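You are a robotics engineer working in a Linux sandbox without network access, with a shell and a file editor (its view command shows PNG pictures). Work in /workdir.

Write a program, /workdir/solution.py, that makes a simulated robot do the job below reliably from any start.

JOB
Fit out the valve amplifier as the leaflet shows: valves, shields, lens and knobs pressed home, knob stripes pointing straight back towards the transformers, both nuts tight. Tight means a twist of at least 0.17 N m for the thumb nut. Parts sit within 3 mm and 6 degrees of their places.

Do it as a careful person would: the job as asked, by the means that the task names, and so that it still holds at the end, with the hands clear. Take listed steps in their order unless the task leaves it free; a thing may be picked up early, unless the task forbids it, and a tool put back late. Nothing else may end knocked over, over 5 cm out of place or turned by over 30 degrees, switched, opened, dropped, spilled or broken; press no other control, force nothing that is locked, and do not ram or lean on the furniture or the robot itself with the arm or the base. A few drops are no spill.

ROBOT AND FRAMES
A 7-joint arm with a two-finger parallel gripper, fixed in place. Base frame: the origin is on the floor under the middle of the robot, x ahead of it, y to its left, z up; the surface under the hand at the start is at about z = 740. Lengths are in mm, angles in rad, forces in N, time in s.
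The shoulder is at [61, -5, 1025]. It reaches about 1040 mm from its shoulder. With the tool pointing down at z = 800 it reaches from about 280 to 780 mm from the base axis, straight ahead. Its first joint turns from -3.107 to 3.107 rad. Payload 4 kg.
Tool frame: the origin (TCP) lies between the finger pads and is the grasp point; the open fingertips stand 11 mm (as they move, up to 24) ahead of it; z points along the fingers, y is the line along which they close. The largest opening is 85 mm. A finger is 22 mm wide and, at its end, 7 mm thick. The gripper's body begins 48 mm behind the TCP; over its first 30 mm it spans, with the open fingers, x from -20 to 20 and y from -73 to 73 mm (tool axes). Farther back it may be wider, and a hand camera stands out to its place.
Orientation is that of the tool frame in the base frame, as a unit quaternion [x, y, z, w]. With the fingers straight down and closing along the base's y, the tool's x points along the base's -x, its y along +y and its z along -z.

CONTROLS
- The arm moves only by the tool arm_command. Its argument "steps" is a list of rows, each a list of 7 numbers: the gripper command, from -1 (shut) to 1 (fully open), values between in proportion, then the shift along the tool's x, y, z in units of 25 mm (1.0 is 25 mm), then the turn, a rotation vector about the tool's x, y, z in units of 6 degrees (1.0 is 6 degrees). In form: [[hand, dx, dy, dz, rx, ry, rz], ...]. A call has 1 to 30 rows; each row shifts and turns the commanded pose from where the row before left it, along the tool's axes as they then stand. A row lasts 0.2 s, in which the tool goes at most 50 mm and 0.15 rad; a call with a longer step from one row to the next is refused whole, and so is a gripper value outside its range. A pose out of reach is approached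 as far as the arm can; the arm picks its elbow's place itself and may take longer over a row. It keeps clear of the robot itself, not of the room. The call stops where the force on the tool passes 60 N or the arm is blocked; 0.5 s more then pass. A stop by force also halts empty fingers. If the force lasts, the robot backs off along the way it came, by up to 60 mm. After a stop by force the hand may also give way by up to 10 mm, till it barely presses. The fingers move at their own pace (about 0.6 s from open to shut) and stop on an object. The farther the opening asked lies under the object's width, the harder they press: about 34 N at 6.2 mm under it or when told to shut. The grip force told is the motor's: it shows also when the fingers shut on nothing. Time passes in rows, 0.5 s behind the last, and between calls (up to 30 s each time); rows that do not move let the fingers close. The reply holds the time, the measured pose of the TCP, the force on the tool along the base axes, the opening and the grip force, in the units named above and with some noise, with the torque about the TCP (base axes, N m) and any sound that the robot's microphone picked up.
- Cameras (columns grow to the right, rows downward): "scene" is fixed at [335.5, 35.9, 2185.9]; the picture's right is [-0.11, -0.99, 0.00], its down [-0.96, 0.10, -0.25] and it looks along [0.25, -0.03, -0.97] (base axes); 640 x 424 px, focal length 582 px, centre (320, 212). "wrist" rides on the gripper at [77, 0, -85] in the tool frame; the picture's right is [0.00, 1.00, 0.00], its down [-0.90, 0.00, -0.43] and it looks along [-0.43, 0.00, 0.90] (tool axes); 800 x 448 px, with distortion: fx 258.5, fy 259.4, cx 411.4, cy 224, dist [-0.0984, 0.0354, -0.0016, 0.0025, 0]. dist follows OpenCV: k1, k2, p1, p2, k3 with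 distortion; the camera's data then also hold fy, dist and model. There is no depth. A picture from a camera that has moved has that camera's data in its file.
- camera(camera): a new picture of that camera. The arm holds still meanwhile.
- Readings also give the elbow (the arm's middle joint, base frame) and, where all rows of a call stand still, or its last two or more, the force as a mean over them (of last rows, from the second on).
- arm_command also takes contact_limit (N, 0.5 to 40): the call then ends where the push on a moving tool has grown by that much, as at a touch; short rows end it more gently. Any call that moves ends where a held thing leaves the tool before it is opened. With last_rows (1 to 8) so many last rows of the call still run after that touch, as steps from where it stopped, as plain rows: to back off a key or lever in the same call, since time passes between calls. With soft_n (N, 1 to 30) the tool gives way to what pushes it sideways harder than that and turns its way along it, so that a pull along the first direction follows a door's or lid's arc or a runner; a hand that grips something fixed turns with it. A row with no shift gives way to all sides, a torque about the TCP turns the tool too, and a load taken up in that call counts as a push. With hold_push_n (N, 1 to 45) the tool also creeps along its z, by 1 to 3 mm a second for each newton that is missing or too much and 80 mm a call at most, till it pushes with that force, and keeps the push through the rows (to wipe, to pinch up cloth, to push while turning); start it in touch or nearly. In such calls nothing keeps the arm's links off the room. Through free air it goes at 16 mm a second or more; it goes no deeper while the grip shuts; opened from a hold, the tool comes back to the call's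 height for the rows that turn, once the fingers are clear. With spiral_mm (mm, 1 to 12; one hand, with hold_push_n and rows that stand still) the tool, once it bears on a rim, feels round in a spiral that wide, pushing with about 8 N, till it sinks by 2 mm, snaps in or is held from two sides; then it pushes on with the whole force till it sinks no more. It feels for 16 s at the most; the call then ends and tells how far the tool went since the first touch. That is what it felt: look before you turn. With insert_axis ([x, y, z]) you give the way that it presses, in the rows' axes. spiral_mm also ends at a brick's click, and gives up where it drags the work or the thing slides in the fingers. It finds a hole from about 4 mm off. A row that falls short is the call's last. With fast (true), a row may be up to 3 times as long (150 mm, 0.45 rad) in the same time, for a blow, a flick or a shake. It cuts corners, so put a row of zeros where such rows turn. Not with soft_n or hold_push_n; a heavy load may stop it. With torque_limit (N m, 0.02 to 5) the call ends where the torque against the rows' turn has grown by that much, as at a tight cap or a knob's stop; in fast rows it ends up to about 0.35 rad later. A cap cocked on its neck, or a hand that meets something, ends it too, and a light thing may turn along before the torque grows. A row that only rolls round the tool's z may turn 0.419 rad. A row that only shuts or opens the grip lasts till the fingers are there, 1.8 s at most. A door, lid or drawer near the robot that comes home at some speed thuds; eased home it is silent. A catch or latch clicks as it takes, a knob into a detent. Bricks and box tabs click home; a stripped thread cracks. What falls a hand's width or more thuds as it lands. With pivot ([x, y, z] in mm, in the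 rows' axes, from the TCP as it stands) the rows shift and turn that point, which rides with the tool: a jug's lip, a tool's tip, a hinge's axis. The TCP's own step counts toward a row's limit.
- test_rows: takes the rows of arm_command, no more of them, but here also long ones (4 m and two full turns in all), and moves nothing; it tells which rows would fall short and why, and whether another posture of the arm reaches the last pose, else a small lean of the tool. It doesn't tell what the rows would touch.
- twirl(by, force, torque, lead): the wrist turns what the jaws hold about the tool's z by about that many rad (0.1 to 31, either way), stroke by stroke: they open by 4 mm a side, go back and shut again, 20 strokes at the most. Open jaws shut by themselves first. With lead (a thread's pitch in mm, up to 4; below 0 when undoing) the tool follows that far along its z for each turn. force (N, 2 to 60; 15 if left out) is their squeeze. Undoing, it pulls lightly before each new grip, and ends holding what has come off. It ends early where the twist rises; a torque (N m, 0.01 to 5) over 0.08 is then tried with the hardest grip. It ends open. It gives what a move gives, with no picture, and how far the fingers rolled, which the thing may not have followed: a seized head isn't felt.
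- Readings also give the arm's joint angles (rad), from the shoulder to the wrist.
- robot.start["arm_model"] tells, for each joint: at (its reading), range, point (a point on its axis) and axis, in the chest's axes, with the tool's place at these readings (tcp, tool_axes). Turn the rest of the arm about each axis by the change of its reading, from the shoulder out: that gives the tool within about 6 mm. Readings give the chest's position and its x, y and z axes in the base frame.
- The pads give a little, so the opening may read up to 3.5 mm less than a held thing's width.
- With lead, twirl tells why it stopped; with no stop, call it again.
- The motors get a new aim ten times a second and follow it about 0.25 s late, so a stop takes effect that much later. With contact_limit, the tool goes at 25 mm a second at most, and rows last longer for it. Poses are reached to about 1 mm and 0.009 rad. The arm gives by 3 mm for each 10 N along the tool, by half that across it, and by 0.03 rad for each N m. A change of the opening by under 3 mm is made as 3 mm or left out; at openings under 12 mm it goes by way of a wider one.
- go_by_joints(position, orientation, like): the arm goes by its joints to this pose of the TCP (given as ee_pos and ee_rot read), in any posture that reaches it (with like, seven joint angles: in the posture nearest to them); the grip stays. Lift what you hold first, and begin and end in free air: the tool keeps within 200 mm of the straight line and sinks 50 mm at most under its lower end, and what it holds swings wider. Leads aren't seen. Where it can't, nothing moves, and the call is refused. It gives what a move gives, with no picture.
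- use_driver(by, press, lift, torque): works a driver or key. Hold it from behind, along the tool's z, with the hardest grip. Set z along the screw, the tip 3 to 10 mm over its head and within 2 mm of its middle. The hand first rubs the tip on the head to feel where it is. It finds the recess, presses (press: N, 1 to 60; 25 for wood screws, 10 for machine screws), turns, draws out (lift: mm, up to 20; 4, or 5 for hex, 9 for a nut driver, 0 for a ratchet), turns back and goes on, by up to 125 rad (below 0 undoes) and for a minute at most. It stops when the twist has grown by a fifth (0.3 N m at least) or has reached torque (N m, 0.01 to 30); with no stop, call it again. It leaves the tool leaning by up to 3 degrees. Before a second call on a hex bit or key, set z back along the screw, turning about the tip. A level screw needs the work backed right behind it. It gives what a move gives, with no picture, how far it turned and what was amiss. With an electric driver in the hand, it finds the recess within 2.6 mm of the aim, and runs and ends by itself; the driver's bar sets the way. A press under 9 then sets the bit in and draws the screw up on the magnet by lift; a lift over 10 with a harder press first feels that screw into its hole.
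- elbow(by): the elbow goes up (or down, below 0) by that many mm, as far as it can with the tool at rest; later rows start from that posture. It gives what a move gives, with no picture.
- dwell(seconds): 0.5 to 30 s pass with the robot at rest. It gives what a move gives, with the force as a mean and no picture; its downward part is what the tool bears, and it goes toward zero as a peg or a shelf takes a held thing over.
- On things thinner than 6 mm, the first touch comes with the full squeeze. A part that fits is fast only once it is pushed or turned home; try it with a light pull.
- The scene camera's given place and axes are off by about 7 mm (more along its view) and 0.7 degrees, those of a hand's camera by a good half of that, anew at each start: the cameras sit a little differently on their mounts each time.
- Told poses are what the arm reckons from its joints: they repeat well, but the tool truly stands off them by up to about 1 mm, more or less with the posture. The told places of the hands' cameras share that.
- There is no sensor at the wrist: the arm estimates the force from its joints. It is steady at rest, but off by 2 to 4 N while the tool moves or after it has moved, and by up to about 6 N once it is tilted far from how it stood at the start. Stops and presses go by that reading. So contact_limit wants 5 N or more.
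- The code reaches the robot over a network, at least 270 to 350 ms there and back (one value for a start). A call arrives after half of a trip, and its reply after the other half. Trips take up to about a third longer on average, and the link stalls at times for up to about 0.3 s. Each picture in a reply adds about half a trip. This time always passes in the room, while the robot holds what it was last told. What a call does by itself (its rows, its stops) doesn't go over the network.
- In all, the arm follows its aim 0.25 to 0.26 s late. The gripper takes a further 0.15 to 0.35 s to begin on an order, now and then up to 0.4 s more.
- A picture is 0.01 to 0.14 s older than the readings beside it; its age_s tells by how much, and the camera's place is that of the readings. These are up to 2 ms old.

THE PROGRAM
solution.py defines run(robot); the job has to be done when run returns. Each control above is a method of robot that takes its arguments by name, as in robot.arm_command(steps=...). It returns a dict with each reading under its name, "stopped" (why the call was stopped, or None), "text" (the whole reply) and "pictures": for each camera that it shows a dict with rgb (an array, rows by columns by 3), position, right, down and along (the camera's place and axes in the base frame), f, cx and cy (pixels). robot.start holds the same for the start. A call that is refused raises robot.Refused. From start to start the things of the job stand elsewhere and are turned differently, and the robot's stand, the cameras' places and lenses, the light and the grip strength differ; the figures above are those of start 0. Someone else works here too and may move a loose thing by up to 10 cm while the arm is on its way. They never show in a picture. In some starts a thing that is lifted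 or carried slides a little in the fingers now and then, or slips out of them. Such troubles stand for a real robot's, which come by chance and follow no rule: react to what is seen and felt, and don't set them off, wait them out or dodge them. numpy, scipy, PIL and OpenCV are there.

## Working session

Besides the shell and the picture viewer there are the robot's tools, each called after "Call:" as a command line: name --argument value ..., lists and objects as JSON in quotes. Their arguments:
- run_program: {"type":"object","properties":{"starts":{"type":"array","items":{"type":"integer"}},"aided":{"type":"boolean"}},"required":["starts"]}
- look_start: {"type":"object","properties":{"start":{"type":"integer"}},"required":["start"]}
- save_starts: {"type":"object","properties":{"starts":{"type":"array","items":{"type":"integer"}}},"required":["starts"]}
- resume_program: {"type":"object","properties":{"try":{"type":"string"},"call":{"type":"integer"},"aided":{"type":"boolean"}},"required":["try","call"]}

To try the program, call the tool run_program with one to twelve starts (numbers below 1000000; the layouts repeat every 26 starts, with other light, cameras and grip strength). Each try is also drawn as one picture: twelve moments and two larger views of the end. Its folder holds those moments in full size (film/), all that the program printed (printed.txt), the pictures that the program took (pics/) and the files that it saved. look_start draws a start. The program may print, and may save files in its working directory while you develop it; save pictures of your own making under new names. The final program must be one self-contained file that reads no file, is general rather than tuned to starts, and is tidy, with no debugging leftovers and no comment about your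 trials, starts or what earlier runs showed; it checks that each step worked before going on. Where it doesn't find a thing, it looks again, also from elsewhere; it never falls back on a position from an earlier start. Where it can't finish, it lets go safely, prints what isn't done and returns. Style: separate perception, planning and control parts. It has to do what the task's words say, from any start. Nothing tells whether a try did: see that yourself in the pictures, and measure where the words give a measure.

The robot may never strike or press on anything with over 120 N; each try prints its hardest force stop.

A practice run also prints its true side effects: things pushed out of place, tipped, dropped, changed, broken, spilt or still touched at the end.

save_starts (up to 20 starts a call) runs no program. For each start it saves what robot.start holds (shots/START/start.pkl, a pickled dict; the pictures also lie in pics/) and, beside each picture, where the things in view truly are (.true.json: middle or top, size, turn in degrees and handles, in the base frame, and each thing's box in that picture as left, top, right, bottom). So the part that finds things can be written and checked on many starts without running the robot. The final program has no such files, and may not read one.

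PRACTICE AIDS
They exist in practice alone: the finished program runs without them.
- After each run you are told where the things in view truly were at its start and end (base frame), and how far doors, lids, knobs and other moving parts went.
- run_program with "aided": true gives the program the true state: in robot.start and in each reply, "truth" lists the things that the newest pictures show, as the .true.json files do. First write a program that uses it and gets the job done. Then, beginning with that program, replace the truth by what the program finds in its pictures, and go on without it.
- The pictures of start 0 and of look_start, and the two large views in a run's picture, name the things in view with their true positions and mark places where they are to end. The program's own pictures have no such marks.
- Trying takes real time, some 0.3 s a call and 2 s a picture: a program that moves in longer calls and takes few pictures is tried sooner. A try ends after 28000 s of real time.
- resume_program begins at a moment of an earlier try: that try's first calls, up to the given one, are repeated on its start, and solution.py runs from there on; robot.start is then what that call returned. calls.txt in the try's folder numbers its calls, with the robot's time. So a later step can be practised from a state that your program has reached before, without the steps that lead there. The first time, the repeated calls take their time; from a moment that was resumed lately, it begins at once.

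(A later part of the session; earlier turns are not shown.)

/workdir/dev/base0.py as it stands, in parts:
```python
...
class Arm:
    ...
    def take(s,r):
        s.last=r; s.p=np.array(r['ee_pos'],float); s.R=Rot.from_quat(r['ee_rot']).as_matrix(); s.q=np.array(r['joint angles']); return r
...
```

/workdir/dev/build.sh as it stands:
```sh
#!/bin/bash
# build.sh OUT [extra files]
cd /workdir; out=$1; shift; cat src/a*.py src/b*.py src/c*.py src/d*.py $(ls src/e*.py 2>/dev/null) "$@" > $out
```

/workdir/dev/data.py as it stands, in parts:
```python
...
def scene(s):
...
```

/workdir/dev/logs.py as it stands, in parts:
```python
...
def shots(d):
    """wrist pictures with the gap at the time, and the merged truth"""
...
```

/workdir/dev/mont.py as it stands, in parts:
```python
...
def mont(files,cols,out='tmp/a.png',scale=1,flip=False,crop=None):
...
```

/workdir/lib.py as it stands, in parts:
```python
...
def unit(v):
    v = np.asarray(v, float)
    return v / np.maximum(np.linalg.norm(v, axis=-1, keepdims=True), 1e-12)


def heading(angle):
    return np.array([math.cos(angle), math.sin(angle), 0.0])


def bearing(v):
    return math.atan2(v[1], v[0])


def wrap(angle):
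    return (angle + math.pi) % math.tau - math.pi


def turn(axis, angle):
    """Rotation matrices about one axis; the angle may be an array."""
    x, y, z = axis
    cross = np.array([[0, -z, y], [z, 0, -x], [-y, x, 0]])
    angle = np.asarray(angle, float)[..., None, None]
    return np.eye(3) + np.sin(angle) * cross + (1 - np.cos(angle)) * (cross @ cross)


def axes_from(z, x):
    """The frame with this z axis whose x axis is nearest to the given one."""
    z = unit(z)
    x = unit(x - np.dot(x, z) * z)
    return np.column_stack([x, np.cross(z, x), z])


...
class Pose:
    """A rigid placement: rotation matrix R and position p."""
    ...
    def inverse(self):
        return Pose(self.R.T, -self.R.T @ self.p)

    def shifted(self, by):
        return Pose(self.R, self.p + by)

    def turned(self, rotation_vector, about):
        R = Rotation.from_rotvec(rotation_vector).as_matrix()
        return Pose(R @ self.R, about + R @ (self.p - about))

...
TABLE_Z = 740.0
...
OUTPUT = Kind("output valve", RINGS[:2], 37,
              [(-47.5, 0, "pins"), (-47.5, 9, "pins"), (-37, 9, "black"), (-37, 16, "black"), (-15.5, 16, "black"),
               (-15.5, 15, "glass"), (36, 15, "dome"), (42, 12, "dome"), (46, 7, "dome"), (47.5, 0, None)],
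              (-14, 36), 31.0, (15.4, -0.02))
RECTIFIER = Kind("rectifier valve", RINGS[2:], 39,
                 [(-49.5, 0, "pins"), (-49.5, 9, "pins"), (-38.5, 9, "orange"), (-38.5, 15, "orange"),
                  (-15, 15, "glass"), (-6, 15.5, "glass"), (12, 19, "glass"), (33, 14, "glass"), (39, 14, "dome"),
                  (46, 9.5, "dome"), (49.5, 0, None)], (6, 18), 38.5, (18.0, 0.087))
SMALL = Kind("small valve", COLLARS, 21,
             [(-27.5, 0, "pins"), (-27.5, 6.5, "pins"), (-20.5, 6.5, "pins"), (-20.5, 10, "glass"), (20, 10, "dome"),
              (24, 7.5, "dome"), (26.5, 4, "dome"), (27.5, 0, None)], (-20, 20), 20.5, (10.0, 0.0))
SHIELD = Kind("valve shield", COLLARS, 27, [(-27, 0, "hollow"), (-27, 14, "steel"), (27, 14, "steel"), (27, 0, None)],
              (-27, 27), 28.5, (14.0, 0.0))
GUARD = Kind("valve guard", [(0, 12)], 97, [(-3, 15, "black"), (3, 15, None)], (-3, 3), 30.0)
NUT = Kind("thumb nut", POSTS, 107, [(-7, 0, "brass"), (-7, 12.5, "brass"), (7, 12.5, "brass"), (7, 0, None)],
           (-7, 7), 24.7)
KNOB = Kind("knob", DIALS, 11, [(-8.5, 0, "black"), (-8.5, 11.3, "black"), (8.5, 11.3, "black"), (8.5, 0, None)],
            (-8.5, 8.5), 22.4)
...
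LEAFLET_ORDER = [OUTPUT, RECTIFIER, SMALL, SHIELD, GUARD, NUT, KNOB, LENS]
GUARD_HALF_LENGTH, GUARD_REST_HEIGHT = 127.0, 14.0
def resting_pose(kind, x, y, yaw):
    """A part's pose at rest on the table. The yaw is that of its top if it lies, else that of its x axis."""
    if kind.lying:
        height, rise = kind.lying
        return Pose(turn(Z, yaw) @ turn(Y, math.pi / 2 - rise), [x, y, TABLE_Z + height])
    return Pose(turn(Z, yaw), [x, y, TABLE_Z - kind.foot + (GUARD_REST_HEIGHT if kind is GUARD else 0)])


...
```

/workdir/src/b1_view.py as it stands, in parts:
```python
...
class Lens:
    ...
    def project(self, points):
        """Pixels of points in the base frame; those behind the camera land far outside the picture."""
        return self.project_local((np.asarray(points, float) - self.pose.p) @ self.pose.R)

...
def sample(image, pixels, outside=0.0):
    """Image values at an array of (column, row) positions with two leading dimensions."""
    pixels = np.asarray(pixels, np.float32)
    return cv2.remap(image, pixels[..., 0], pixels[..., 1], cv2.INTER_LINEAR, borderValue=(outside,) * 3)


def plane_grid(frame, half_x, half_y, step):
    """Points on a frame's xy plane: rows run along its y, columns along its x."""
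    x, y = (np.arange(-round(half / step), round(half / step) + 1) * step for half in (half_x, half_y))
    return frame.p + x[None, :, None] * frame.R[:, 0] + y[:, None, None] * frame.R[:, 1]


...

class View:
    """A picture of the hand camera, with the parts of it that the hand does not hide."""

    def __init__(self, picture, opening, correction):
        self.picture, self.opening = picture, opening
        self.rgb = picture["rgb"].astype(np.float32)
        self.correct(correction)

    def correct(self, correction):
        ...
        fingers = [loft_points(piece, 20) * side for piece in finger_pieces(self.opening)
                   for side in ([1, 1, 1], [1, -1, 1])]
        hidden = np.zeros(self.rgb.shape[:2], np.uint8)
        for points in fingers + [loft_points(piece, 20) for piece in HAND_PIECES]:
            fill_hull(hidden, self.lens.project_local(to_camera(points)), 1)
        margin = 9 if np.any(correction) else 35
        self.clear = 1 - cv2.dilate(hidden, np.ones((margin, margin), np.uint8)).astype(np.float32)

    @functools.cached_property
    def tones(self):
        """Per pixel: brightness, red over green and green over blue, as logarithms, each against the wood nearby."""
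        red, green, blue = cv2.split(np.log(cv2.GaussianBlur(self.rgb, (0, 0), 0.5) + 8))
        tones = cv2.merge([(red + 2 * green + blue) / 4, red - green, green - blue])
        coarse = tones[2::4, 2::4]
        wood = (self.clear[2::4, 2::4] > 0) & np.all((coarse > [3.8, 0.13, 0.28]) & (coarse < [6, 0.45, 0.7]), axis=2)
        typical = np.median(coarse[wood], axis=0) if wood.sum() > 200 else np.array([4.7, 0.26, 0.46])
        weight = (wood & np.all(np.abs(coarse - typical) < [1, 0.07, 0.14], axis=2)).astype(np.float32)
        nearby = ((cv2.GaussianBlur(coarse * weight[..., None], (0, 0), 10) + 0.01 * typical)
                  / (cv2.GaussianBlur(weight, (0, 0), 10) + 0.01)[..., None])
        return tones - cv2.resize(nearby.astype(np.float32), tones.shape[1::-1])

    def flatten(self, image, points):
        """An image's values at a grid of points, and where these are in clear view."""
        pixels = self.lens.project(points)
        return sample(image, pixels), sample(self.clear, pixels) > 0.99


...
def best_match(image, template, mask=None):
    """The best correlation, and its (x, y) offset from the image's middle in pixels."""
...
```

View /workdir/tmp/a.png

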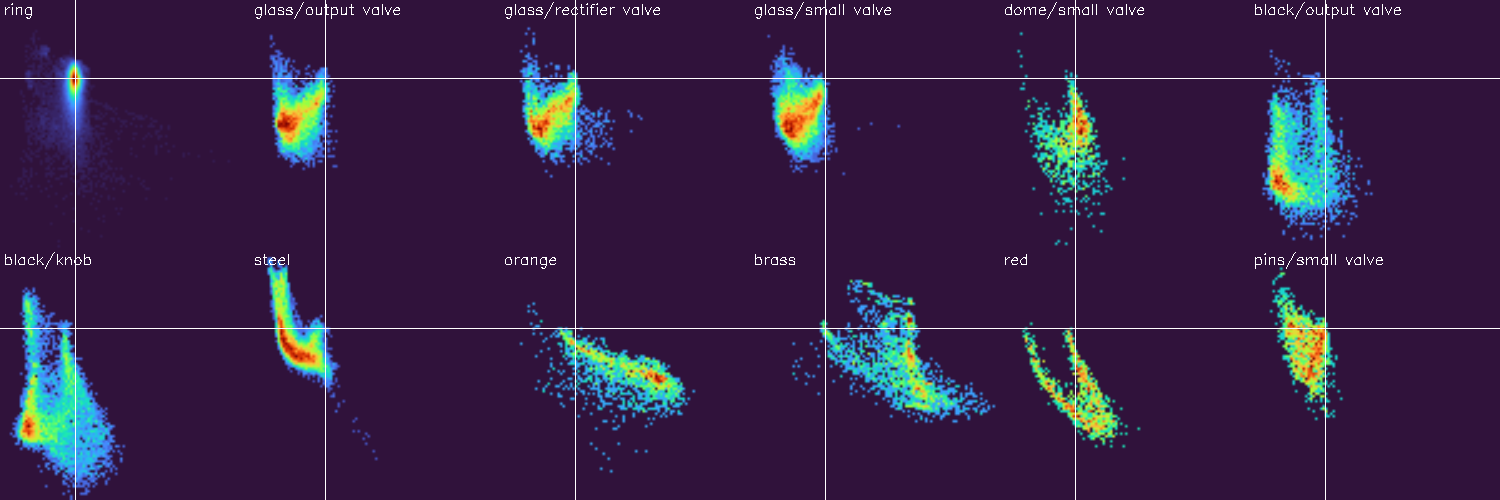

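```bash
cd /workdir; python - <<'E'
s=open('src/b1_view.py').read()
s=s.replace('''    def flatten(self''','''    @functools.cached_property
    def colours(self):
        """One layer for each of COLOURS, stacked row-wise: how well each pixel fits it, from 0 to 255."""
        return (np.vstack(colour_fits(*cv2.split(self.tones))) * 255).astype(np.uint8)

    def colour_at(self, points, layers):
        """How well the points fit the given layers of COLOURS, from 0 to 1."""
        pixels = self.lens.project(points)
        rows = len(self.rgb)
        pixels[..., 1] = np.clip(pixels[..., 1], 0, rows - 1) + rows * layers
        return sample(self.colours, pixels) / np.float32(255)

    def flatten(self''')
s=s.replace('''class View:''','''COLOURS = ["wood", "black", "glass", "dome", "pins", "steel", "hollow", "orange", "red", "brass"]


def ramp(value, zero, one):
    return np.clip((value - zero) / (one - zero), 0, 1)


def colour_fits(light, redness, yellowness):
    """How well tones fit each of COLOURS, from 0 to 1. Wood is at zero in all three."""
    grey = ramp(yellowness, -0.05, -0.17) * ramp(redness, 0.15, 0.05)
    dull = ramp(yellowness, 0.45, 0.3) * ramp(redness, 0.3, 0.2)
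    dark = ramp(light, -0.4, -0.8) * dull
    dim = ramp(light, -0.15, -0.4) * dull
    wood = ramp(np.abs(yellowness), 0.18, 0.1) * ramp(np.abs(redness), 0.13, 0.07) * ramp(light, -0.75, -0.4)
    return [wood,
            np.maximum(dark, 0.5 * grey),
            np.maximum(grey * ramp(light, 0.3, -0.3).clip(0.5), 0.6 * dim) * ramp(light, -1.2, -0.85),
            ramp(light, -0.3, -0.65) * dull,
            np.maximum(grey, 0.5 * dim),
            np.maximum(grey, 0.4 * dim) * ramp(light, -0.7, -0.45),
            np.maximum(dark, 0.5 * np.maximum(grey, dim)),
            ramp(redness, 0.12, 0.3) * ramp(redness, 0.85, 0.65) * ramp(yellowness, -0.2, 0),
            ramp(redness, 0.3, 0.7),
            ramp(yellowness, 0.15, 0.45) * ramp(redness, 0.38, 0.24)]


class View:''')
open('src/b1_view.py','w').write(s)
s=open('src/a3_parts.py').read()
s=s.replace('''@functools.cache
def surface''','''@dataclass(eq=False)
class Part:
    kind: Kind
    pose: Pose
    score: float = 0.0


@functools.cache
def surface''')
open('src/a3_parts.py','w').write(s)
E
cat > src/b2_parts.py <<'E'

# ---- The loose parts ----


def appearance(kind, pose, eye, spacing=1.5):
    """What a part shows to a camera at eye: points in its own frame, their layers of COLOURS and their weights.

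    The points are those of its near side, and a band of bare wood round its outline.
    """
    points, normals, areas, colours = surface(kind, spacing)
    eye = pose.inverse()(eye)
    weights = areas * np.sum(normals * unit(eye - points), axis=1) * np.where(colours == "pins", 0.5, 1)
    front = weights > 0
    screen = axes_from(eye, unit([0.3, 0.9, 0.1]))
    depth = np.linalg.norm(eye)
    flat = points @ screen
    corners = cv2.convexHull((flat[:, :2] * depth / (depth - flat[:, 2:])).astype(np.float32))[:, 0]
    corners = np.vstack([corners, corners[:1]])
    along = np.append(0, np.cumsum(np.linalg.norm(np.diff(corners, axis=0), axis=1)))
    stops = np.arange(0, along[-1], spacing)
    outline = np.column_stack([np.interp(stops, along, corners[:, i]) for i in range(2)])
    outward = unit(np.roll(outline, -1, 0) - np.roll(outline, 1, 0))[:, ::-1] * [1, -1]
    band = np.vstack([outline + outward * gap for gap in (1.2, 2.7, 4.2)]) @ screen[:, :2].T
    layers = [COLOURS.index(colour) for colour in colours[front]] + [0] * len(band)
    return (np.vstack([points[front], band]), np.array(layers),
            np.append(0.65 * weights[front] / weights[front].sum(), np.full(len(band), 0.35 / len(band))))


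class Likeness:
    """Scores poses of a part near a given one, from 0 to 1, by how well they explain some views."""

    def __init__(self, kind, pose, views):
        self.looks = []
        for view in views:
            points, layers, weights = appearance(kind, pose, view.lens.pose.p, 2.0 if kind.radius > 14 else 1.3)
            seen = sample(view.clear, view.lens.project(pose(points))[None])[0] > 0.99
            if weights[seen].sum() > 0.5:
                self.looks.append((view, points[seen], layers[seen], weights[seen] / weights[seen].sum()))

    def __call__(self, poses):
        scores = [view.colour_at(np.stack([pose(points) for pose in poses]), layers) @ weights
                  for view, points, layers, weights in self.looks]
        return np.mean(scores, axis=0) if scores else np.zeros(len(poses))


def climb(score, pose, shifts, turns, steps):
    """Improves a pose by shifts along some directions and turns about some axes (given in rad per mm)."""
    moves = [(shift, np.zeros(3)) for shift in shifts] + [(np.zeros(3), axis) for axis in turns]
    moves = np.array(moves).reshape(-1, 6)
    for step in steps:
        trials = [pose.turned(move[3:], pose.p).shifted(move[:3]) for move in np.vstack([moves, -moves]) * step]
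        here, *others = score([pose] + trials)
        ahead, behind = np.reshape(others, (2, -1))
        amounts = np.clip(0.5 * (ahead - behind) / np.maximum(2 * here - ahead - behind, 1e-4), -1, 1)
        move = amounts * step @ moves
        pose = pose.turned(move[3:], pose.p).shifted(move[:3])
    return pose


def fit_part(kind, pose, views, free=False, rough=4.0):
    """The part that fits the views best near a pose: at rest on its support, or else free in space."""
    lever = GUARD_HALF_LENGTH / 2 if kind is GUARD else max(kind.top * 0.7, 15)
    along = unit(pose.axis * [1, 1, 0]) if kind.lying and not free else unit(pose.R[:, 0] * [1, 1, 0])
    shifts, turns = [along, np.cross(Z, along)], [Z / lever] if kind.lying or kind is GUARD else []
    if free:
        shifts, turns = list(pose.R.T), list(pose.R.T[:3 if kind is GUARD else 2] / lever)
    for steps in ((rough, rough, rough * 0.6, 2), (1.5, 1.0, 1.0)):
        likeness = Likeness(kind, pose, views)
        pose = climb(likeness, pose, shifts, turns, steps)
    return Part(kind, pose, likeness([pose])[0])


def best_views(point, views, count, clear_sight):
    """The views that show a point largest and most from above."""
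    def quality(view):
        ray = view.lens.pose.p - point
        return unit(ray)[2] ** 2 / np.linalg.norm(ray)

    rim = point + 25 * np.array([[X, -X, Y, -Y]])
    usable = (view for view in sorted(views, key=quality, reverse=True)
              if sample(view.clear, view.lens.project(rim)).min() > 0.99 and clear_sight(point, view.lens.pose.p))
    return list(itertools.islice(usable, count))


def mosaic(views, points, images):
    """The views' images blended over a grid of points, each where it is seen most from above."""
    total, weights = 0.0, 1e-9
    for view in views:
        pixels = view.lens.project(points)
        ray = view.lens.pose.p - points
        distance = np.linalg.norm(ray, axis=-1)
        weight = (sample(view.clear, pixels) > 0.99) * (ray[..., 2] / distance) ** 16 * (300 / distance) ** 2
        weight = weight.astype(np.float32)
        total = total + weight * np.array([sample(image, pixels) for image in images(view)])
        weights = weights + weight
    return total / weights


def propose(views, kinds, centre, half, level=TABLE_Z, step=2.5):
    """Rough resting poses that look like parts of these kinds in a square round a centre."""
    grid = plane_grid(Pose(np.eye(3), [*centre[:2], level + 14]), half, half, step)
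    layers = mosaic(views, grid, lambda view: np.split(view.colours, len(COLOURS))) / 255
    solid = (cv2.blur(layers[1:].max(axis=0), (3, 3)) > 0.45).astype(np.uint8)
    solid &= 1 - cv2.morphologyEx(solid, cv2.MORPH_OPEN, np.ones((round(90 / step),) * 2, np.uint8))
    seeds = np.flatnonzero(solid)
    places = grid.reshape(-1, 3)[seeds]
    for kind in kinds:
        yaws = np.arange(0, math.tau, math.tau / 24) if kind.lying else np.arange(0, math.pi, 0.06)[:99 if kind is GUARD else 1]
        scores = []
        for yaw in yaws:
            pose = resting_pose(kind, 0, 0, yaw)
            points, layer, weights = appearance(kind, pose, pose.p + 1e4 * Z, 7.0 if kind is GUARD else 4.0)
            x, y = np.round(pose(points)[:, :2] / step).astype(int).T
            offsets = (layer * len(grid) + y) * len(grid) + x
            scores.append(layers.take(seeds[:, None] + offsets, mode="clip") @ weights)
        best, which = np.max(scores, axis=0), np.argmax(scores, axis=0)
        for _ in range(len(kind.places) + 4):
            if not len(best) or best.max() < 0.5:
                break
            i = best.argmax()
            yield kind, resting_pose(kind, *places[i, :2], yaws[which[i]]).shifted((level - TABLE_Z) * Z)
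            best[np.linalg.norm(places - places[i], axis=1) < (100 if kind is GUARD else 0.4 * kind.top + 10)] = 0


def end_over_end(pose):
    return pose.turned(Z * math.pi, pose.p)


def seam_side(part, views):
    """Above zero if a shield's seam lies near the end taken as the open one, below zero if near the other."""
    verdict = 0.0
    heights = np.arange(-21, 21.1, 0.5)
    for view in views:
        towards = axes_from(part.pose.axis, view.lens.pose.p - part.pose.p)
        arc = 14 * np.array([towards @ heading(a) for a in np.linspace(-0.8, 0.8, 15)])
        light, clear = view.flatten(view.tones[..., 0], part.pose.p + arc[:, None] + np.outer(heights, part.pose.axis))
        if clear.all():
            line = light.mean(axis=0)
            dip = (line[:-10] + line[10:]) / 2 - line[5:-5]
            verdict += dip[np.abs(heights[5:-5] + 15) < 2].max() - dip[np.abs(heights[5:-5] - 15) < 2].max()
    return verdict


def stripe_yaw(part, views):
    """The heading of a knob's stripe, by sliding and turning its picture over the knob's top."""
    step = 0.3
    top = Pose(axes_from(part.pose.axis, X), part.pose(KNOB.top * Z))
    light = mosaic(views, plane_grid(top, 13, 13, step), lambda view: [view.rgb[..., 2]])[0].astype(np.float32)

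    def match(yaw):
        x, y, _ = plane_grid(Pose(turn(Z, -yaw), np.zeros(3)), 11, 11, step).transpose(2, 0, 1)
        stripe = ramp(np.abs(y), 1.9, 0.7) * ramp(x, -0.6, 0.6)
        return best_match(light, stripe.astype(np.float32), (np.hypot(x, y) < 10).astype(np.float32))[0]

    rough = max(np.radians(np.arange(0, 360, 12)), key=match)
    return max(rough + np.radians(np.arange(-10, 10.1, 0.5)), key=match)


def examine(kind, pose, views, rough=4.0):
    """Fits a resting part, and settles which way round it lies."""
    part = fit_part(kind, pose, views, rough=rough)
    if kind in (SMALL, SHIELD):
        other = fit_part(kind, end_over_end(part.pose), views)
        seam = 0.15 * seam_side(part, views) if kind is SHIELD else 0
        if other.score > part.score + seam:
            part = other
    if kind is KNOB and views:
        part.pose = Pose(turn(Z, stripe_yaw(part, views)), part.pose.p)
    return part


def overlap(a, b):
    """True if one part's core runs through the other."""
    def core(part):
        if part.kind is GUARD:
            return part.pose(np.outer(np.linspace(-115, 115, 24), X))
        reach = max(part.kind.top - part.kind.radius, 0)
        return part.pose(np.outer(np.linspace(-reach, reach, 9), Z))

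    apart = np.linalg.norm(core(a)[:, None] - core(b), axis=2).min()
    return apart < 0.7 * (a.kind.radius + b.kind.radius)

E
dev/build.sh lib.py; cat > tmp/t6.py <<'E'
import sys,time; sys.path.insert(0,'.')
from dev.data import *
for s in map(int,sys.argv[1:]):
    V,amp,parts,T,_=scene(s); t0=time.time()
    props=list(propose(V,LEAFLET_ORDER,amp.p,640)); t1=time.time()
    C=[]
    for k,pose in props:
        l=amp.inverse()(pose.p)
        if abs(l[0])<160 and abs(l[1])<110: continue
        C.append(examine(k,pose,best_views(pose.p,V,3,lambda a,b:True)))
    print('start',s,len(props),round(t1-t0,1),round(time.time()-t1,1))
    for k in LEAFLET_ORDER:
        o=[]
        for c in sorted([c for c in C if c.kind is k],key=lambda c:-c.score):
            m=[(kk,p) for kk,p,t in parts if np.linalg.norm(p.p[:2]-c.pose.p[:2])<(7 if kk is k else 45)]; same=[p for kk,p in m if kk is k]
            if same:
                p=same[0]; a=math.degrees(wrap(bearing(c.pose.axis)-bearing(p.axis) if k.lying else bearing(c.pose.R[:,0])-bearing(p.R[:,0])))
                o.append(f'[{c.score:.2f} {np.linalg.norm(p.p[:2]-c.pose.p[:2]):.1f} {a:.0f}]')
            elif c.score>.55: o.append(f'{c.score:.2f}'+('~' if m else '?'))
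        print('  ',k.name[:6],len([1 for kk,p,t in parts if kk is k]),*o)
E
python tmp/t6.py 0 1 2 3
```

```text
start 0 49 4.5 1.9
   output 2 [0.87 2.2 -3] [0.83 2.2 -1] 0.78? 0.77? 0.70? 0.64~
   rectif 1 [0.81 1.4 3] 0.66~ 0.65~ 0.60~ 0.59~
   small  3 [0.86 0.9 1] [0.86 0.9 1] [0.85 1.8 1] 0.79~ 0.75? 0.75~ 0.74~
   valve  3 [0.84 1.3 2] [0.84 1.4 -0] [0.83 1.8 0] [0.83 1.7 0] 0.72? 0.68? 0.67?
   valve  1 [0.91 1.2 -180] 0.79? 0.76? 0.73? 0.64?
   thumb  0 0.92? 0.73? 0.73? 0.72? 0.68? 0.68?
   knob 4 [0.91 0.8 -1] [0.91 0.7 2] [0.90 1.0 -0] [0.89 0.2 -1] 0.77? 0.74~ 0.74? 0.69?
   lamp l 1 [0.81 0.6 134] 0.60? 0.59? 0.59? 0.57?
start 1 49 3.3 1.8
   output 2 [0.88 1.2 -0] [0.86 0.2 -0] 0.79? 0.73? 0.68?
   rectif 1 [0.85 1.3 1] 0.70~ 0.66~ 0.65~ 0.63~
   small  3 [0.87 1.2 2] [0.86 2.0 -1] [0.83 0.4 -1] 0.79~ 0.76? 0.76~ 0.57?
   valve  3 [0.88 1.1 2] [0.88 0.7 -178] [0.84 1.8 -178] 0.72? 0.65? 0.63~ 0.63?
   valve  1 [0.91 2.0 -180] 0.76? 0.74? 0.71? 0.71?
   thumb  2 [0.93 0.6 -47] [0.82 1.3 -111] 0.75? 0.72? 0.69? 0.69?
   knob 4 [0.91 0.9 2] [0.91 0.9 2] [0.90 0.5 1] [0.89 0.7 -0] 0.77? 0.77? 0.71? 0.62?
   lamp l 1 [0.80 0.7 -55] 0.57? 0.55?
start 2 49 2.9 1.8
   output 2 [0.87 3.3 0] [0.82 0.7 -1] 0.70? 0.68? 0.63? 0.63?
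   rectif 1 [0.86 3.0 -1] 0.71~ 0.63? 0.62~ 0.59~
   small  3 [0.84 0.9 -2] [0.78 2.0 0] 0.76~ 0.73~ 0.73~ 0.72~ 0.60?
   valve  3 [0.91 2.8 1] [0.84 1.6 178] [0.80 2.0 -179] 0.69? 0.66? 0.60? 0.57?
   valve  1 [0.93 1.7 180] 0.84? 0.78? 0.73? 0.71?
   thumb  0 0.93? 0.91? 0.75? 0.72? 0.70? 0.69?
   knob 4 [0.91 1.1 -2] [0.89 1.6 1] [0.88 0.8 -1] [0.86 1.2 0] 0.79? 0.78? 0.78? 0.67~
   lamp l 1 [0.82 2.0 102] 0.55?
start 3 49 4.1 1.8
   output 2 [0.86 3.0 2] [0.82 3.0 -0] 0.78? 0.74? 0.71? 0.65?
   rectif 1 [0.86 0.8 0] 0.68~ 0.64~ 0.62~ 0.60?
   small  3 [0.89 2.2 1] [0.86 1.8 -0] [0.85 0.7 1] 0.80? 0.76~ 0.73~ 0.73~
   valve  3 [0.89 2.6 -2] [0.87 1.9 179] [0.79 0.5 -175] 0.70? 0.63? 0.59? 0.59?
   valve  1 [0.90 2.3 -180] 0.82? 0.71? 0.71? 0.70?
   thumb  0 0.92? 0.92? 0.75? 0.72? 0.71? 0.69?
   knob 4 [0.90 1.1 -0] [0.90 1.4 -2] [0.89 1.8 0] [0.81 0.8 -1] 0.79? 0.79? 0.77? 0.75~
   lamp l 1 [0.84 1.4 -84] 0.57? 0.55? 0.55?
```

```bash
cd /workdir; python - <<'E'
s=open('src/b2_parts.py').read()
s=s.replace('''    return (np.vstack([points[front], band]), np.array(layers),
            np.append(0.65 * weights[front] / weights[front].sum(), np.full(len(band), 0.35 / len(band))))
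''','''    shares = np.zeros((len(layers), 2))
    shares[:-len(band), 0], shares[-len(band):, 1] = weights[front] / weights[front].sum(), 1 / len(band)
    return np.vstack([points[front], band]), np.array(layers), shares


def agreement(fits, shares):
    """One score from 0 to 1 out of the colour fits of a part's body and of the band round it."""
    body, band = (fits @ shares).T
    return body * (0.2 + 0.8 * band)
''').replace('their layers of COLOURS and their weights.','their layers of COLOURS and their shares.')
s=s.replace('''            points, layers, weights = appearance(kind, pose, view.lens.pose.p, 2.0 if kind.radius > 14 else 1.3)
''','''            points, layers, shares = appearance(kind, pose, view.lens.pose.p, 2.0 if kind.radius > 14 else 1.3)
''').replace('''            if weights[seen].sum() > 0.5:
                self.looks.append((view, points[seen], layers[seen], weights[seen] / weights[seen].sum()))
''','''            if shares[seen].sum(axis=0).min() > 0.4:
                self.looks.append((view, points[seen], layers[seen], shares[seen] / shares[seen].sum(axis=0)))
''').replace('''        scores = [view.colour_at(np.stack([pose(points) for pose in poses]), layers) @ weights
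                  for view, points, layers, weights in self.looks]''','''        scores = [agreement(view.colour_at(np.stack([pose(points) for pose in poses]), layers), shares)
                  for view, points, layers, shares in self.looks]''')
s=s.replace('points, layer, weights = appearance','points, layer, shares = appearance').replace('scores.append(layers.take(seeds[:, None] + offsets, mode="clip") @ weights)','scores.append(agreement(layers.take(seeds[:, None] + offsets, mode="clip"), shares))').replace('best.max() < 0.5','best.max() < 0.35')
open('src/b2_parts.py','w').write(s)
E
dev/build.sh lib.py; cat > tmp/t6.py <<'E'
import sys,time; sys.path.insert(0,'.')
from dev.data import *
ims=[]
def crop(c,V,txt):
    v=(best_views(c.pose.p,V,1,lambda a,b:True)+V)[0]; u=v.lens.project(c.pose.p); im=cv2.getRectSubPix(v.rgb,(120,120),tuple(map(float,u)))*(170/np.median(v.rgb[:260,:,0]))
    im=cv2.resize(im[:,:,::-1].clip(0,255).astype(np.uint8),None,fx=1.6,fy=1.6); q=(v.lens.project(c.pose(surface(c.kind)[0]))-u+59.5)*1.6
    cv2.polylines(im,[cv2.convexHull(q.astype(np.int32))],True,(0,255,0)); cv2.putText(im,txt,(2,12),0,.45,(255,255,255)); ims.append(im)
for s in map(int,sys.argv[1:]):
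    V,amp,parts,T,_=scene(s); t0=time.time()
    props=list(propose(V,LEAFLET_ORDER,amp.p,640)); t1=time.time()
    C=[]
    for k,pose in props:
        l=amp.inverse()(pose.p)
        if abs(l[0])<160 and abs(l[1])<110: continue
        C.append(examine(k,pose,best_views(pose.p,V,3,lambda a,b:True)))
    line=f'{s}:'
    for k in LEAFLET_ORDER:
        o=[];f=[]
        for c in sorted([c for c in C if c.kind is k],key=lambda c:-c.score):
            m=[(kk,p) for kk,p,t in parts if np.linalg.norm(p.p[:2]-c.pose.p[:2])<(7 if kk is k else 45)]; same=[p for kk,p in m if kk is k]
            if same:
                p=same[0]; a=math.degrees(wrap(bearing(c.pose.axis)-bearing(p.axis) if k.lying else bearing(c.pose.R[:,0])-bearing(p.R[:,0])))
                o.append(f'{c.score*100:.0f}'+(f'({a:.0f})' if k in(OUTPUT,RECTIFIER,SMALL,KNOB) and abs(a)>3.5 else ''))
                if c.score<.6: crop(c,V,f'{s} TRUE {k.name[:7]} {c.score:.2f}')
            elif c.score>.5 and not(k is NUT and c.score>.75):
                o.append(f'{c.score*100:.0f}'+('~' if m else '?'))
                if not m: crop(c,V,f'{s} {k.name[:7]} {c.score:.2f}')
        line+=f' | {k.name[:3]} '+' '.join(o)
    print(line)
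mont(ims[:48],8)
E
python tmp/t6.py 0 1 2 3 4 5 6 7 8 9 10 11
```

```text
0: | out 78(-4) 70 54? | rec 71 | sma 78 78 77 57~ 53~ | val 75 74 74 73 73 56? | val 81 58? | thu 66? | kno 85 85 85 83 53? 52? | lam 69
1: | out 81 77 52? | rec 76 54~ | sma 80 79 74 57~ 55~ | val 81 80 80 74 56? | val 80 56? 52? 50? | thu 88 73 | kno 86 85 84 83 56? 51? | lam 69
2: | out 79 70 54? 53~ | rec 78 56~ | sma 76 66 57~ 56~ | val 85 77 75 68 52? | val 86 58? 55? 54? 51? | thu 50? | kno 86 82 81 78 57? 51? | lam 72
3: | out 77 71 55? 53~ | rec 79 53~ | sma 83 78 76 54~ 53? 50~ | val 82 82 79 67 52? | val 79 61? 56? 54? | thu  | kno 84 84 83 70 57? 57? 53? 52~ | lam 73
4: | out 77 68 55? 55? 51? | rec 69 52~ | sma 78 77 72 57~ 55~ | val 74 72 70 53? | val 75 56? 52? | thu  | kno 84 83 82 74 55? 54? 51? | lam 68
5: | out 82 82 57? 56~ 54? 51~ | rec 76 52~ 52~ | sma 82 81 79 56~ 55~ 53~ 53~ | val 80 77 75 75 51? 51? | val 71 50? | thu  | kno 86 86 86 86 53? 52? | lam 74
6: | out 80 75 60? | rec 76 54~ 51~ | sma 82 79(4) 66 61? 59? 57~ 55~ | val 77 70 63 63 | val 82 63? 55? 55? | thu 90 50? | kno 87 86 86 82 53? 51? | lam 74
7: | out 83 80 58? 54? 54? | rec 74 58~ 52~ | sma 79 77 76 59~ 59~ 54~ 53~ | val 78 74 68 57? 51? | val 82 58? 53? | thu  | kno 86 86 81 78 54~ 53? 50? | lam 71
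8: | out 80 74 55? | rec 69(-23) 57~ | sma 83 71 63 60~ 53~ 52~ | val 83 75 74 55? | val 80 50? | thu 84 50? | kno 87 86 85 78 51? | lam 76
9: | out 76 74 53~ 51? 50? | rec 78 51~ | sma 78 73 71 56~ | val 72 66 49 49 | val 83 57? 56? | thu 87 77 | kno 87 87 87 84 58? 50? | lam 75
10: | out 84 79 57? | rec 75 56~ 54~ 50~ | sma 79 78 77 58~ 58~ 56~ | val 85 84 78 78 54? | val 81 51? | thu 87 86 50? | kno 85 85 79 68 54? 51? | lam 71
11: | out 80 74 59~ 55~ 51~ | rec 77 57~ | sma 75 72(-5) 71 59~ 56? 55~ 53~ | val 86 79 73 73 60? 50? | val 76 50? | thu  | kno 85 84 81 81 53? 50? | lam 70
```

View /workdir/tmp/a.png

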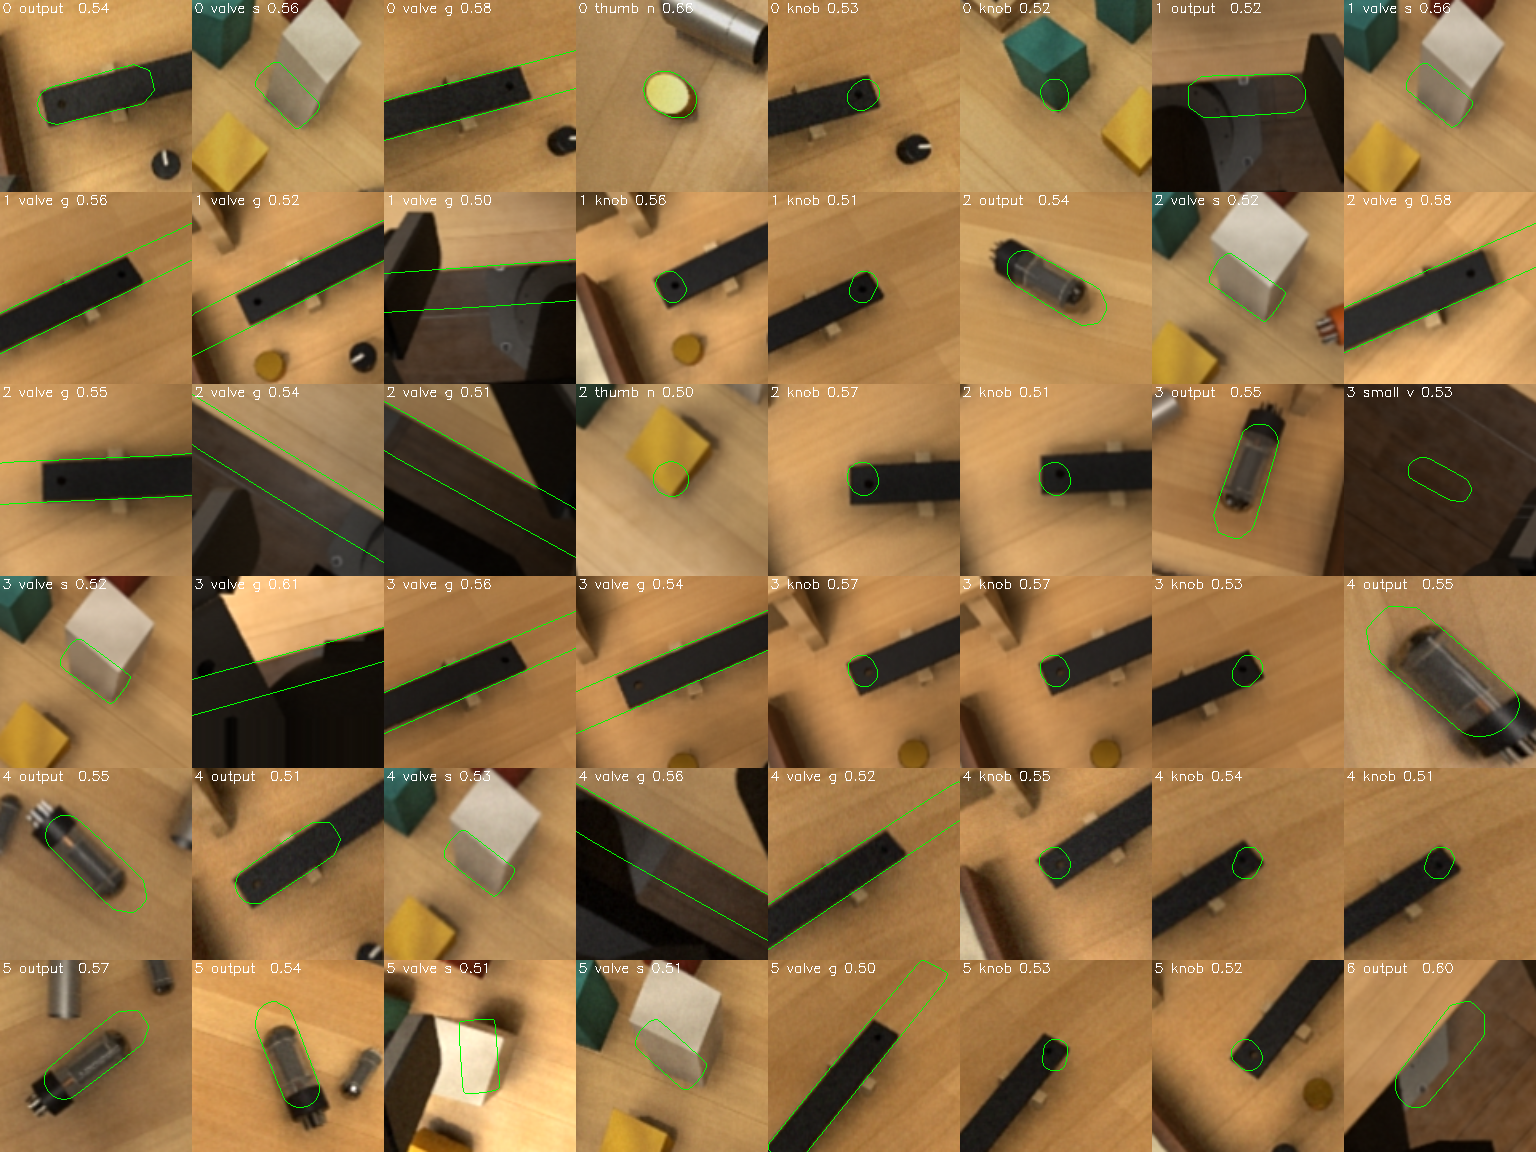

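```bash
cd /workdir; cat > tmp/t7.py <<'E'
import sys,time; sys.path.insert(0,'.')
from dev.data import *
ims=[]
def grid(im,hx,hy,st):
    im=(im[:,:,::-1]*(170/np.median(im[...,0]))).clip(0,255).astype(np.uint8).copy()
    for x in range(-200,201,20): 
        if abs(x)<hx: im[::4,int((x+hx)/st)]=(255,0,0) if x else (0,0,255)
    for y in range(-200,201,20): 
        if abs(y)<hy: im[int((y+hy)/st),::4]=(255,0,0) if y else (0,0,255)
    return im
V,amp,parts,T,_=scene(7); print({t['name'] for s in (6,7,8,9) for t in scene(s)[3]})
for z in (740,756):
  for i in (8,9,2):
    fr=Pose(amp.R@np.diag([1,-1,-1]),[562,285,z]); im,_=V[i].flatten(V[i].rgb,plane_grid(fr,130,80,.5)); ims.append(grid(im,130,80,.5))
g=[p for k,p,t in parts if k is GUARD][0]
for z in (740,754):
  for i in (11,12,13):
    fr=Pose(g.R@np.diag([1,-1,-1]),[*g.p[:2],z]); im,_=V[i].flatten(V[i].rgb,plane_grid(fr,130,50,.5)); ims.append(grid(im,130,50,.5))
mont(ims,3)
E
python tmp/t7.py
```

```text
{'tall diffuser block', 'output valve', 'lamp lens', 'guard rest', 'small valve', 'short diffuser block', 'thumb nut', 'valve guard', 'leaflet', 'valve shield', 'rectifier valve', 'amplifier knob', 'valve amplifier', 'valve rack'}
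```

View /workdir/tmp/a.png

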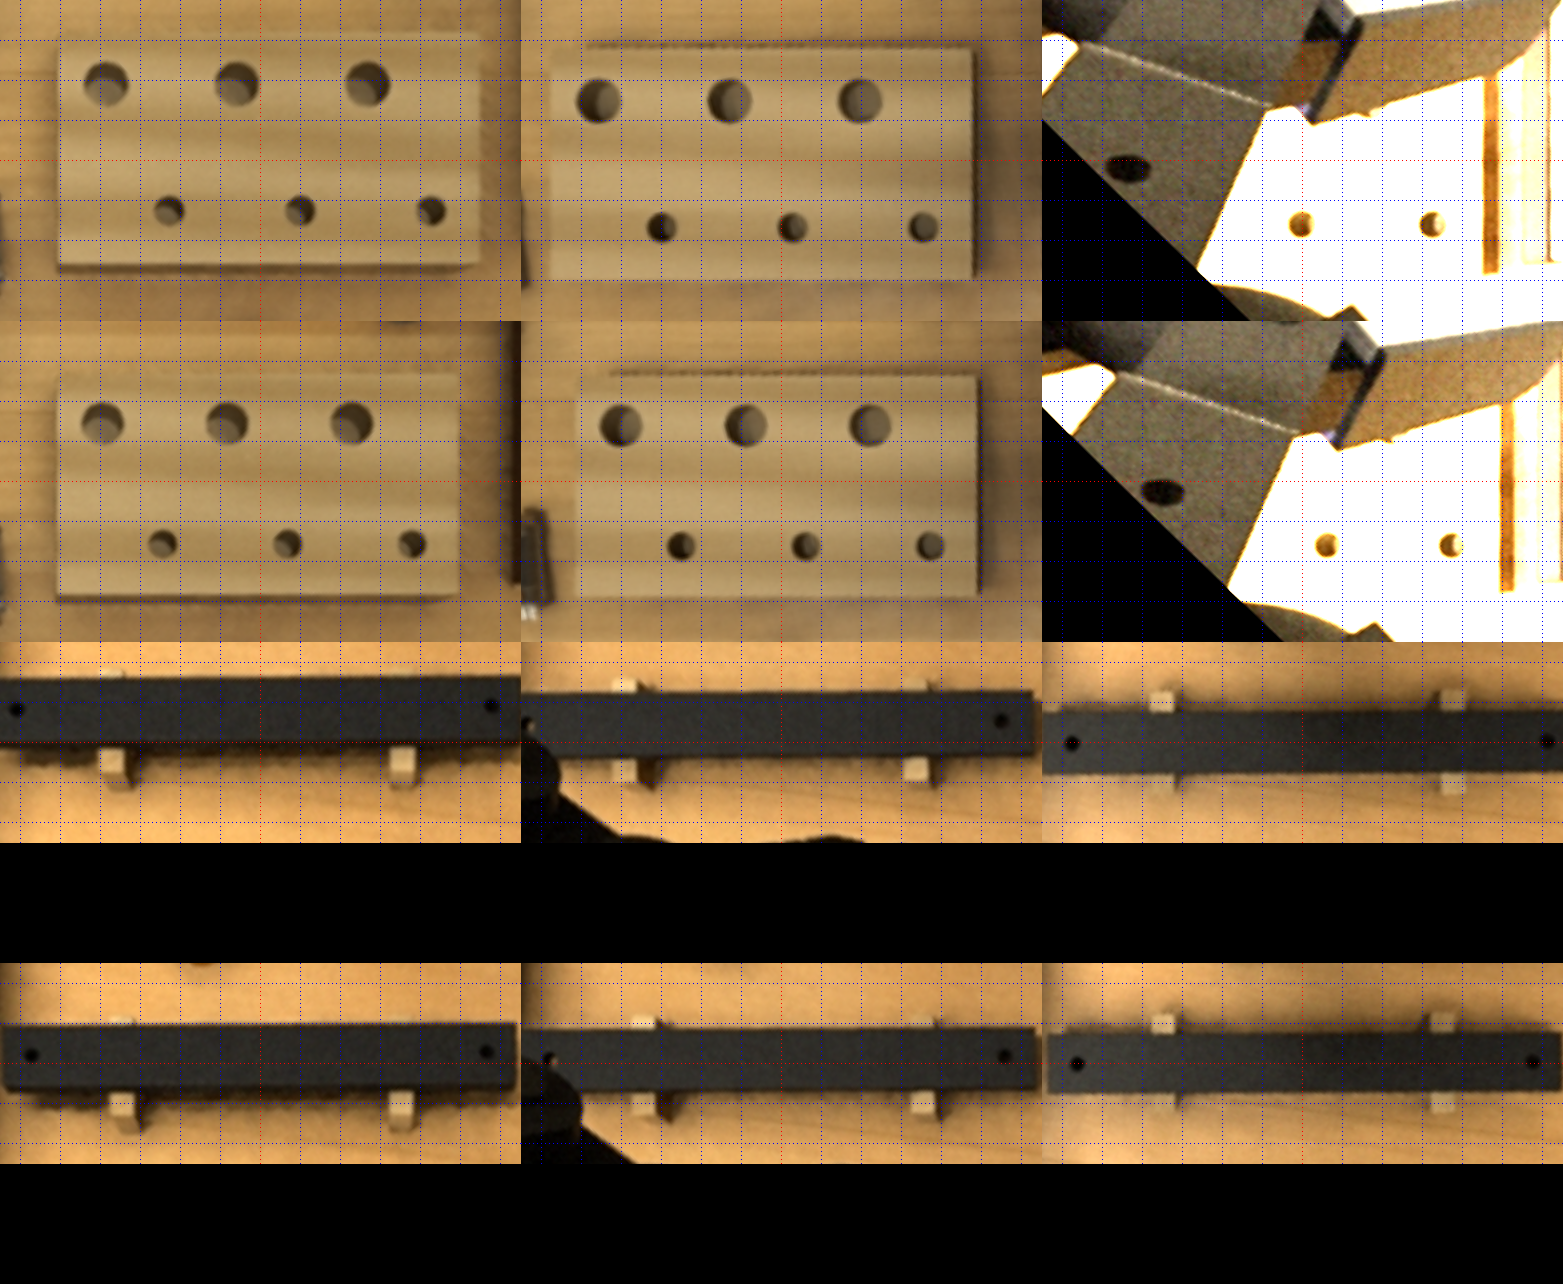

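```bash
cd /workdir; cat > tmp/t8.py <<'E'
import sys,time; sys.path.insert(0,'.')
from dev.data import *
for s in range(12):
    P,T,_=shots(f'runs/014_start{s}')
    for t in T:
        if t['name'] in('valve rack','guard rest','leaflet','tall diffuser block','short diffuser block') and (s in (6,7,9,10) and 'diff' not in t['name'] or s==6): print(s,t)
        if t['name']=='small valve' and t['tilt']<80: print(s,t)
E
python tmp/t8.py
```

```text
2 {'name': 'small valve', 'centre': [673.0, 253.0, 773.0], 'size': [20.0, 20.0, 55.0], 'yaw': 178.0, 'tilt': 25, 'foot_top_z': [743.0, 802.0]}
6 {'name': 'valve rack', 'centre': [560.0, 237.0, 749.0], 'size': [200.0, 110.0, 18.0], 'yaw': -90.0, 'tilt': 0, 'foot_top_z': [740.0, 758.0]}
6 {'name': 'guard rest', 'centre': [663.0, -413.0, 747.0], 'size': [152.0, 50.0, 14.0], 'yaw': -82.0, 'tilt': 0, 'foot_top_z': [740.0, 754.0]}
6 {'name': 'leaflet', 'centre': [873.0, -65.0, 983.0], 'size': [420.0, 193.0, 265.0], 'yaw': -91.0, 'tilt': 0, 'foot_top_z': [850.0, 1115.0]}
6 {'name': 'tall diffuser block', 'centre': [635.0, 500.0, 788.0], 'size': [45.0, 45.0, 96.0], 'yaw': 2.0, 'tilt': 0, 'foot_top_z': [740.0, 836.0]}
6 {'name': 'short diffuser block', 'centre': [540.0, 505.0, 763.0], 'size': [45.0, 45.0, 46.0], 'yaw': -93.0, 'tilt': 0, 'foot_top_z': [740.0, 785.0]}
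```

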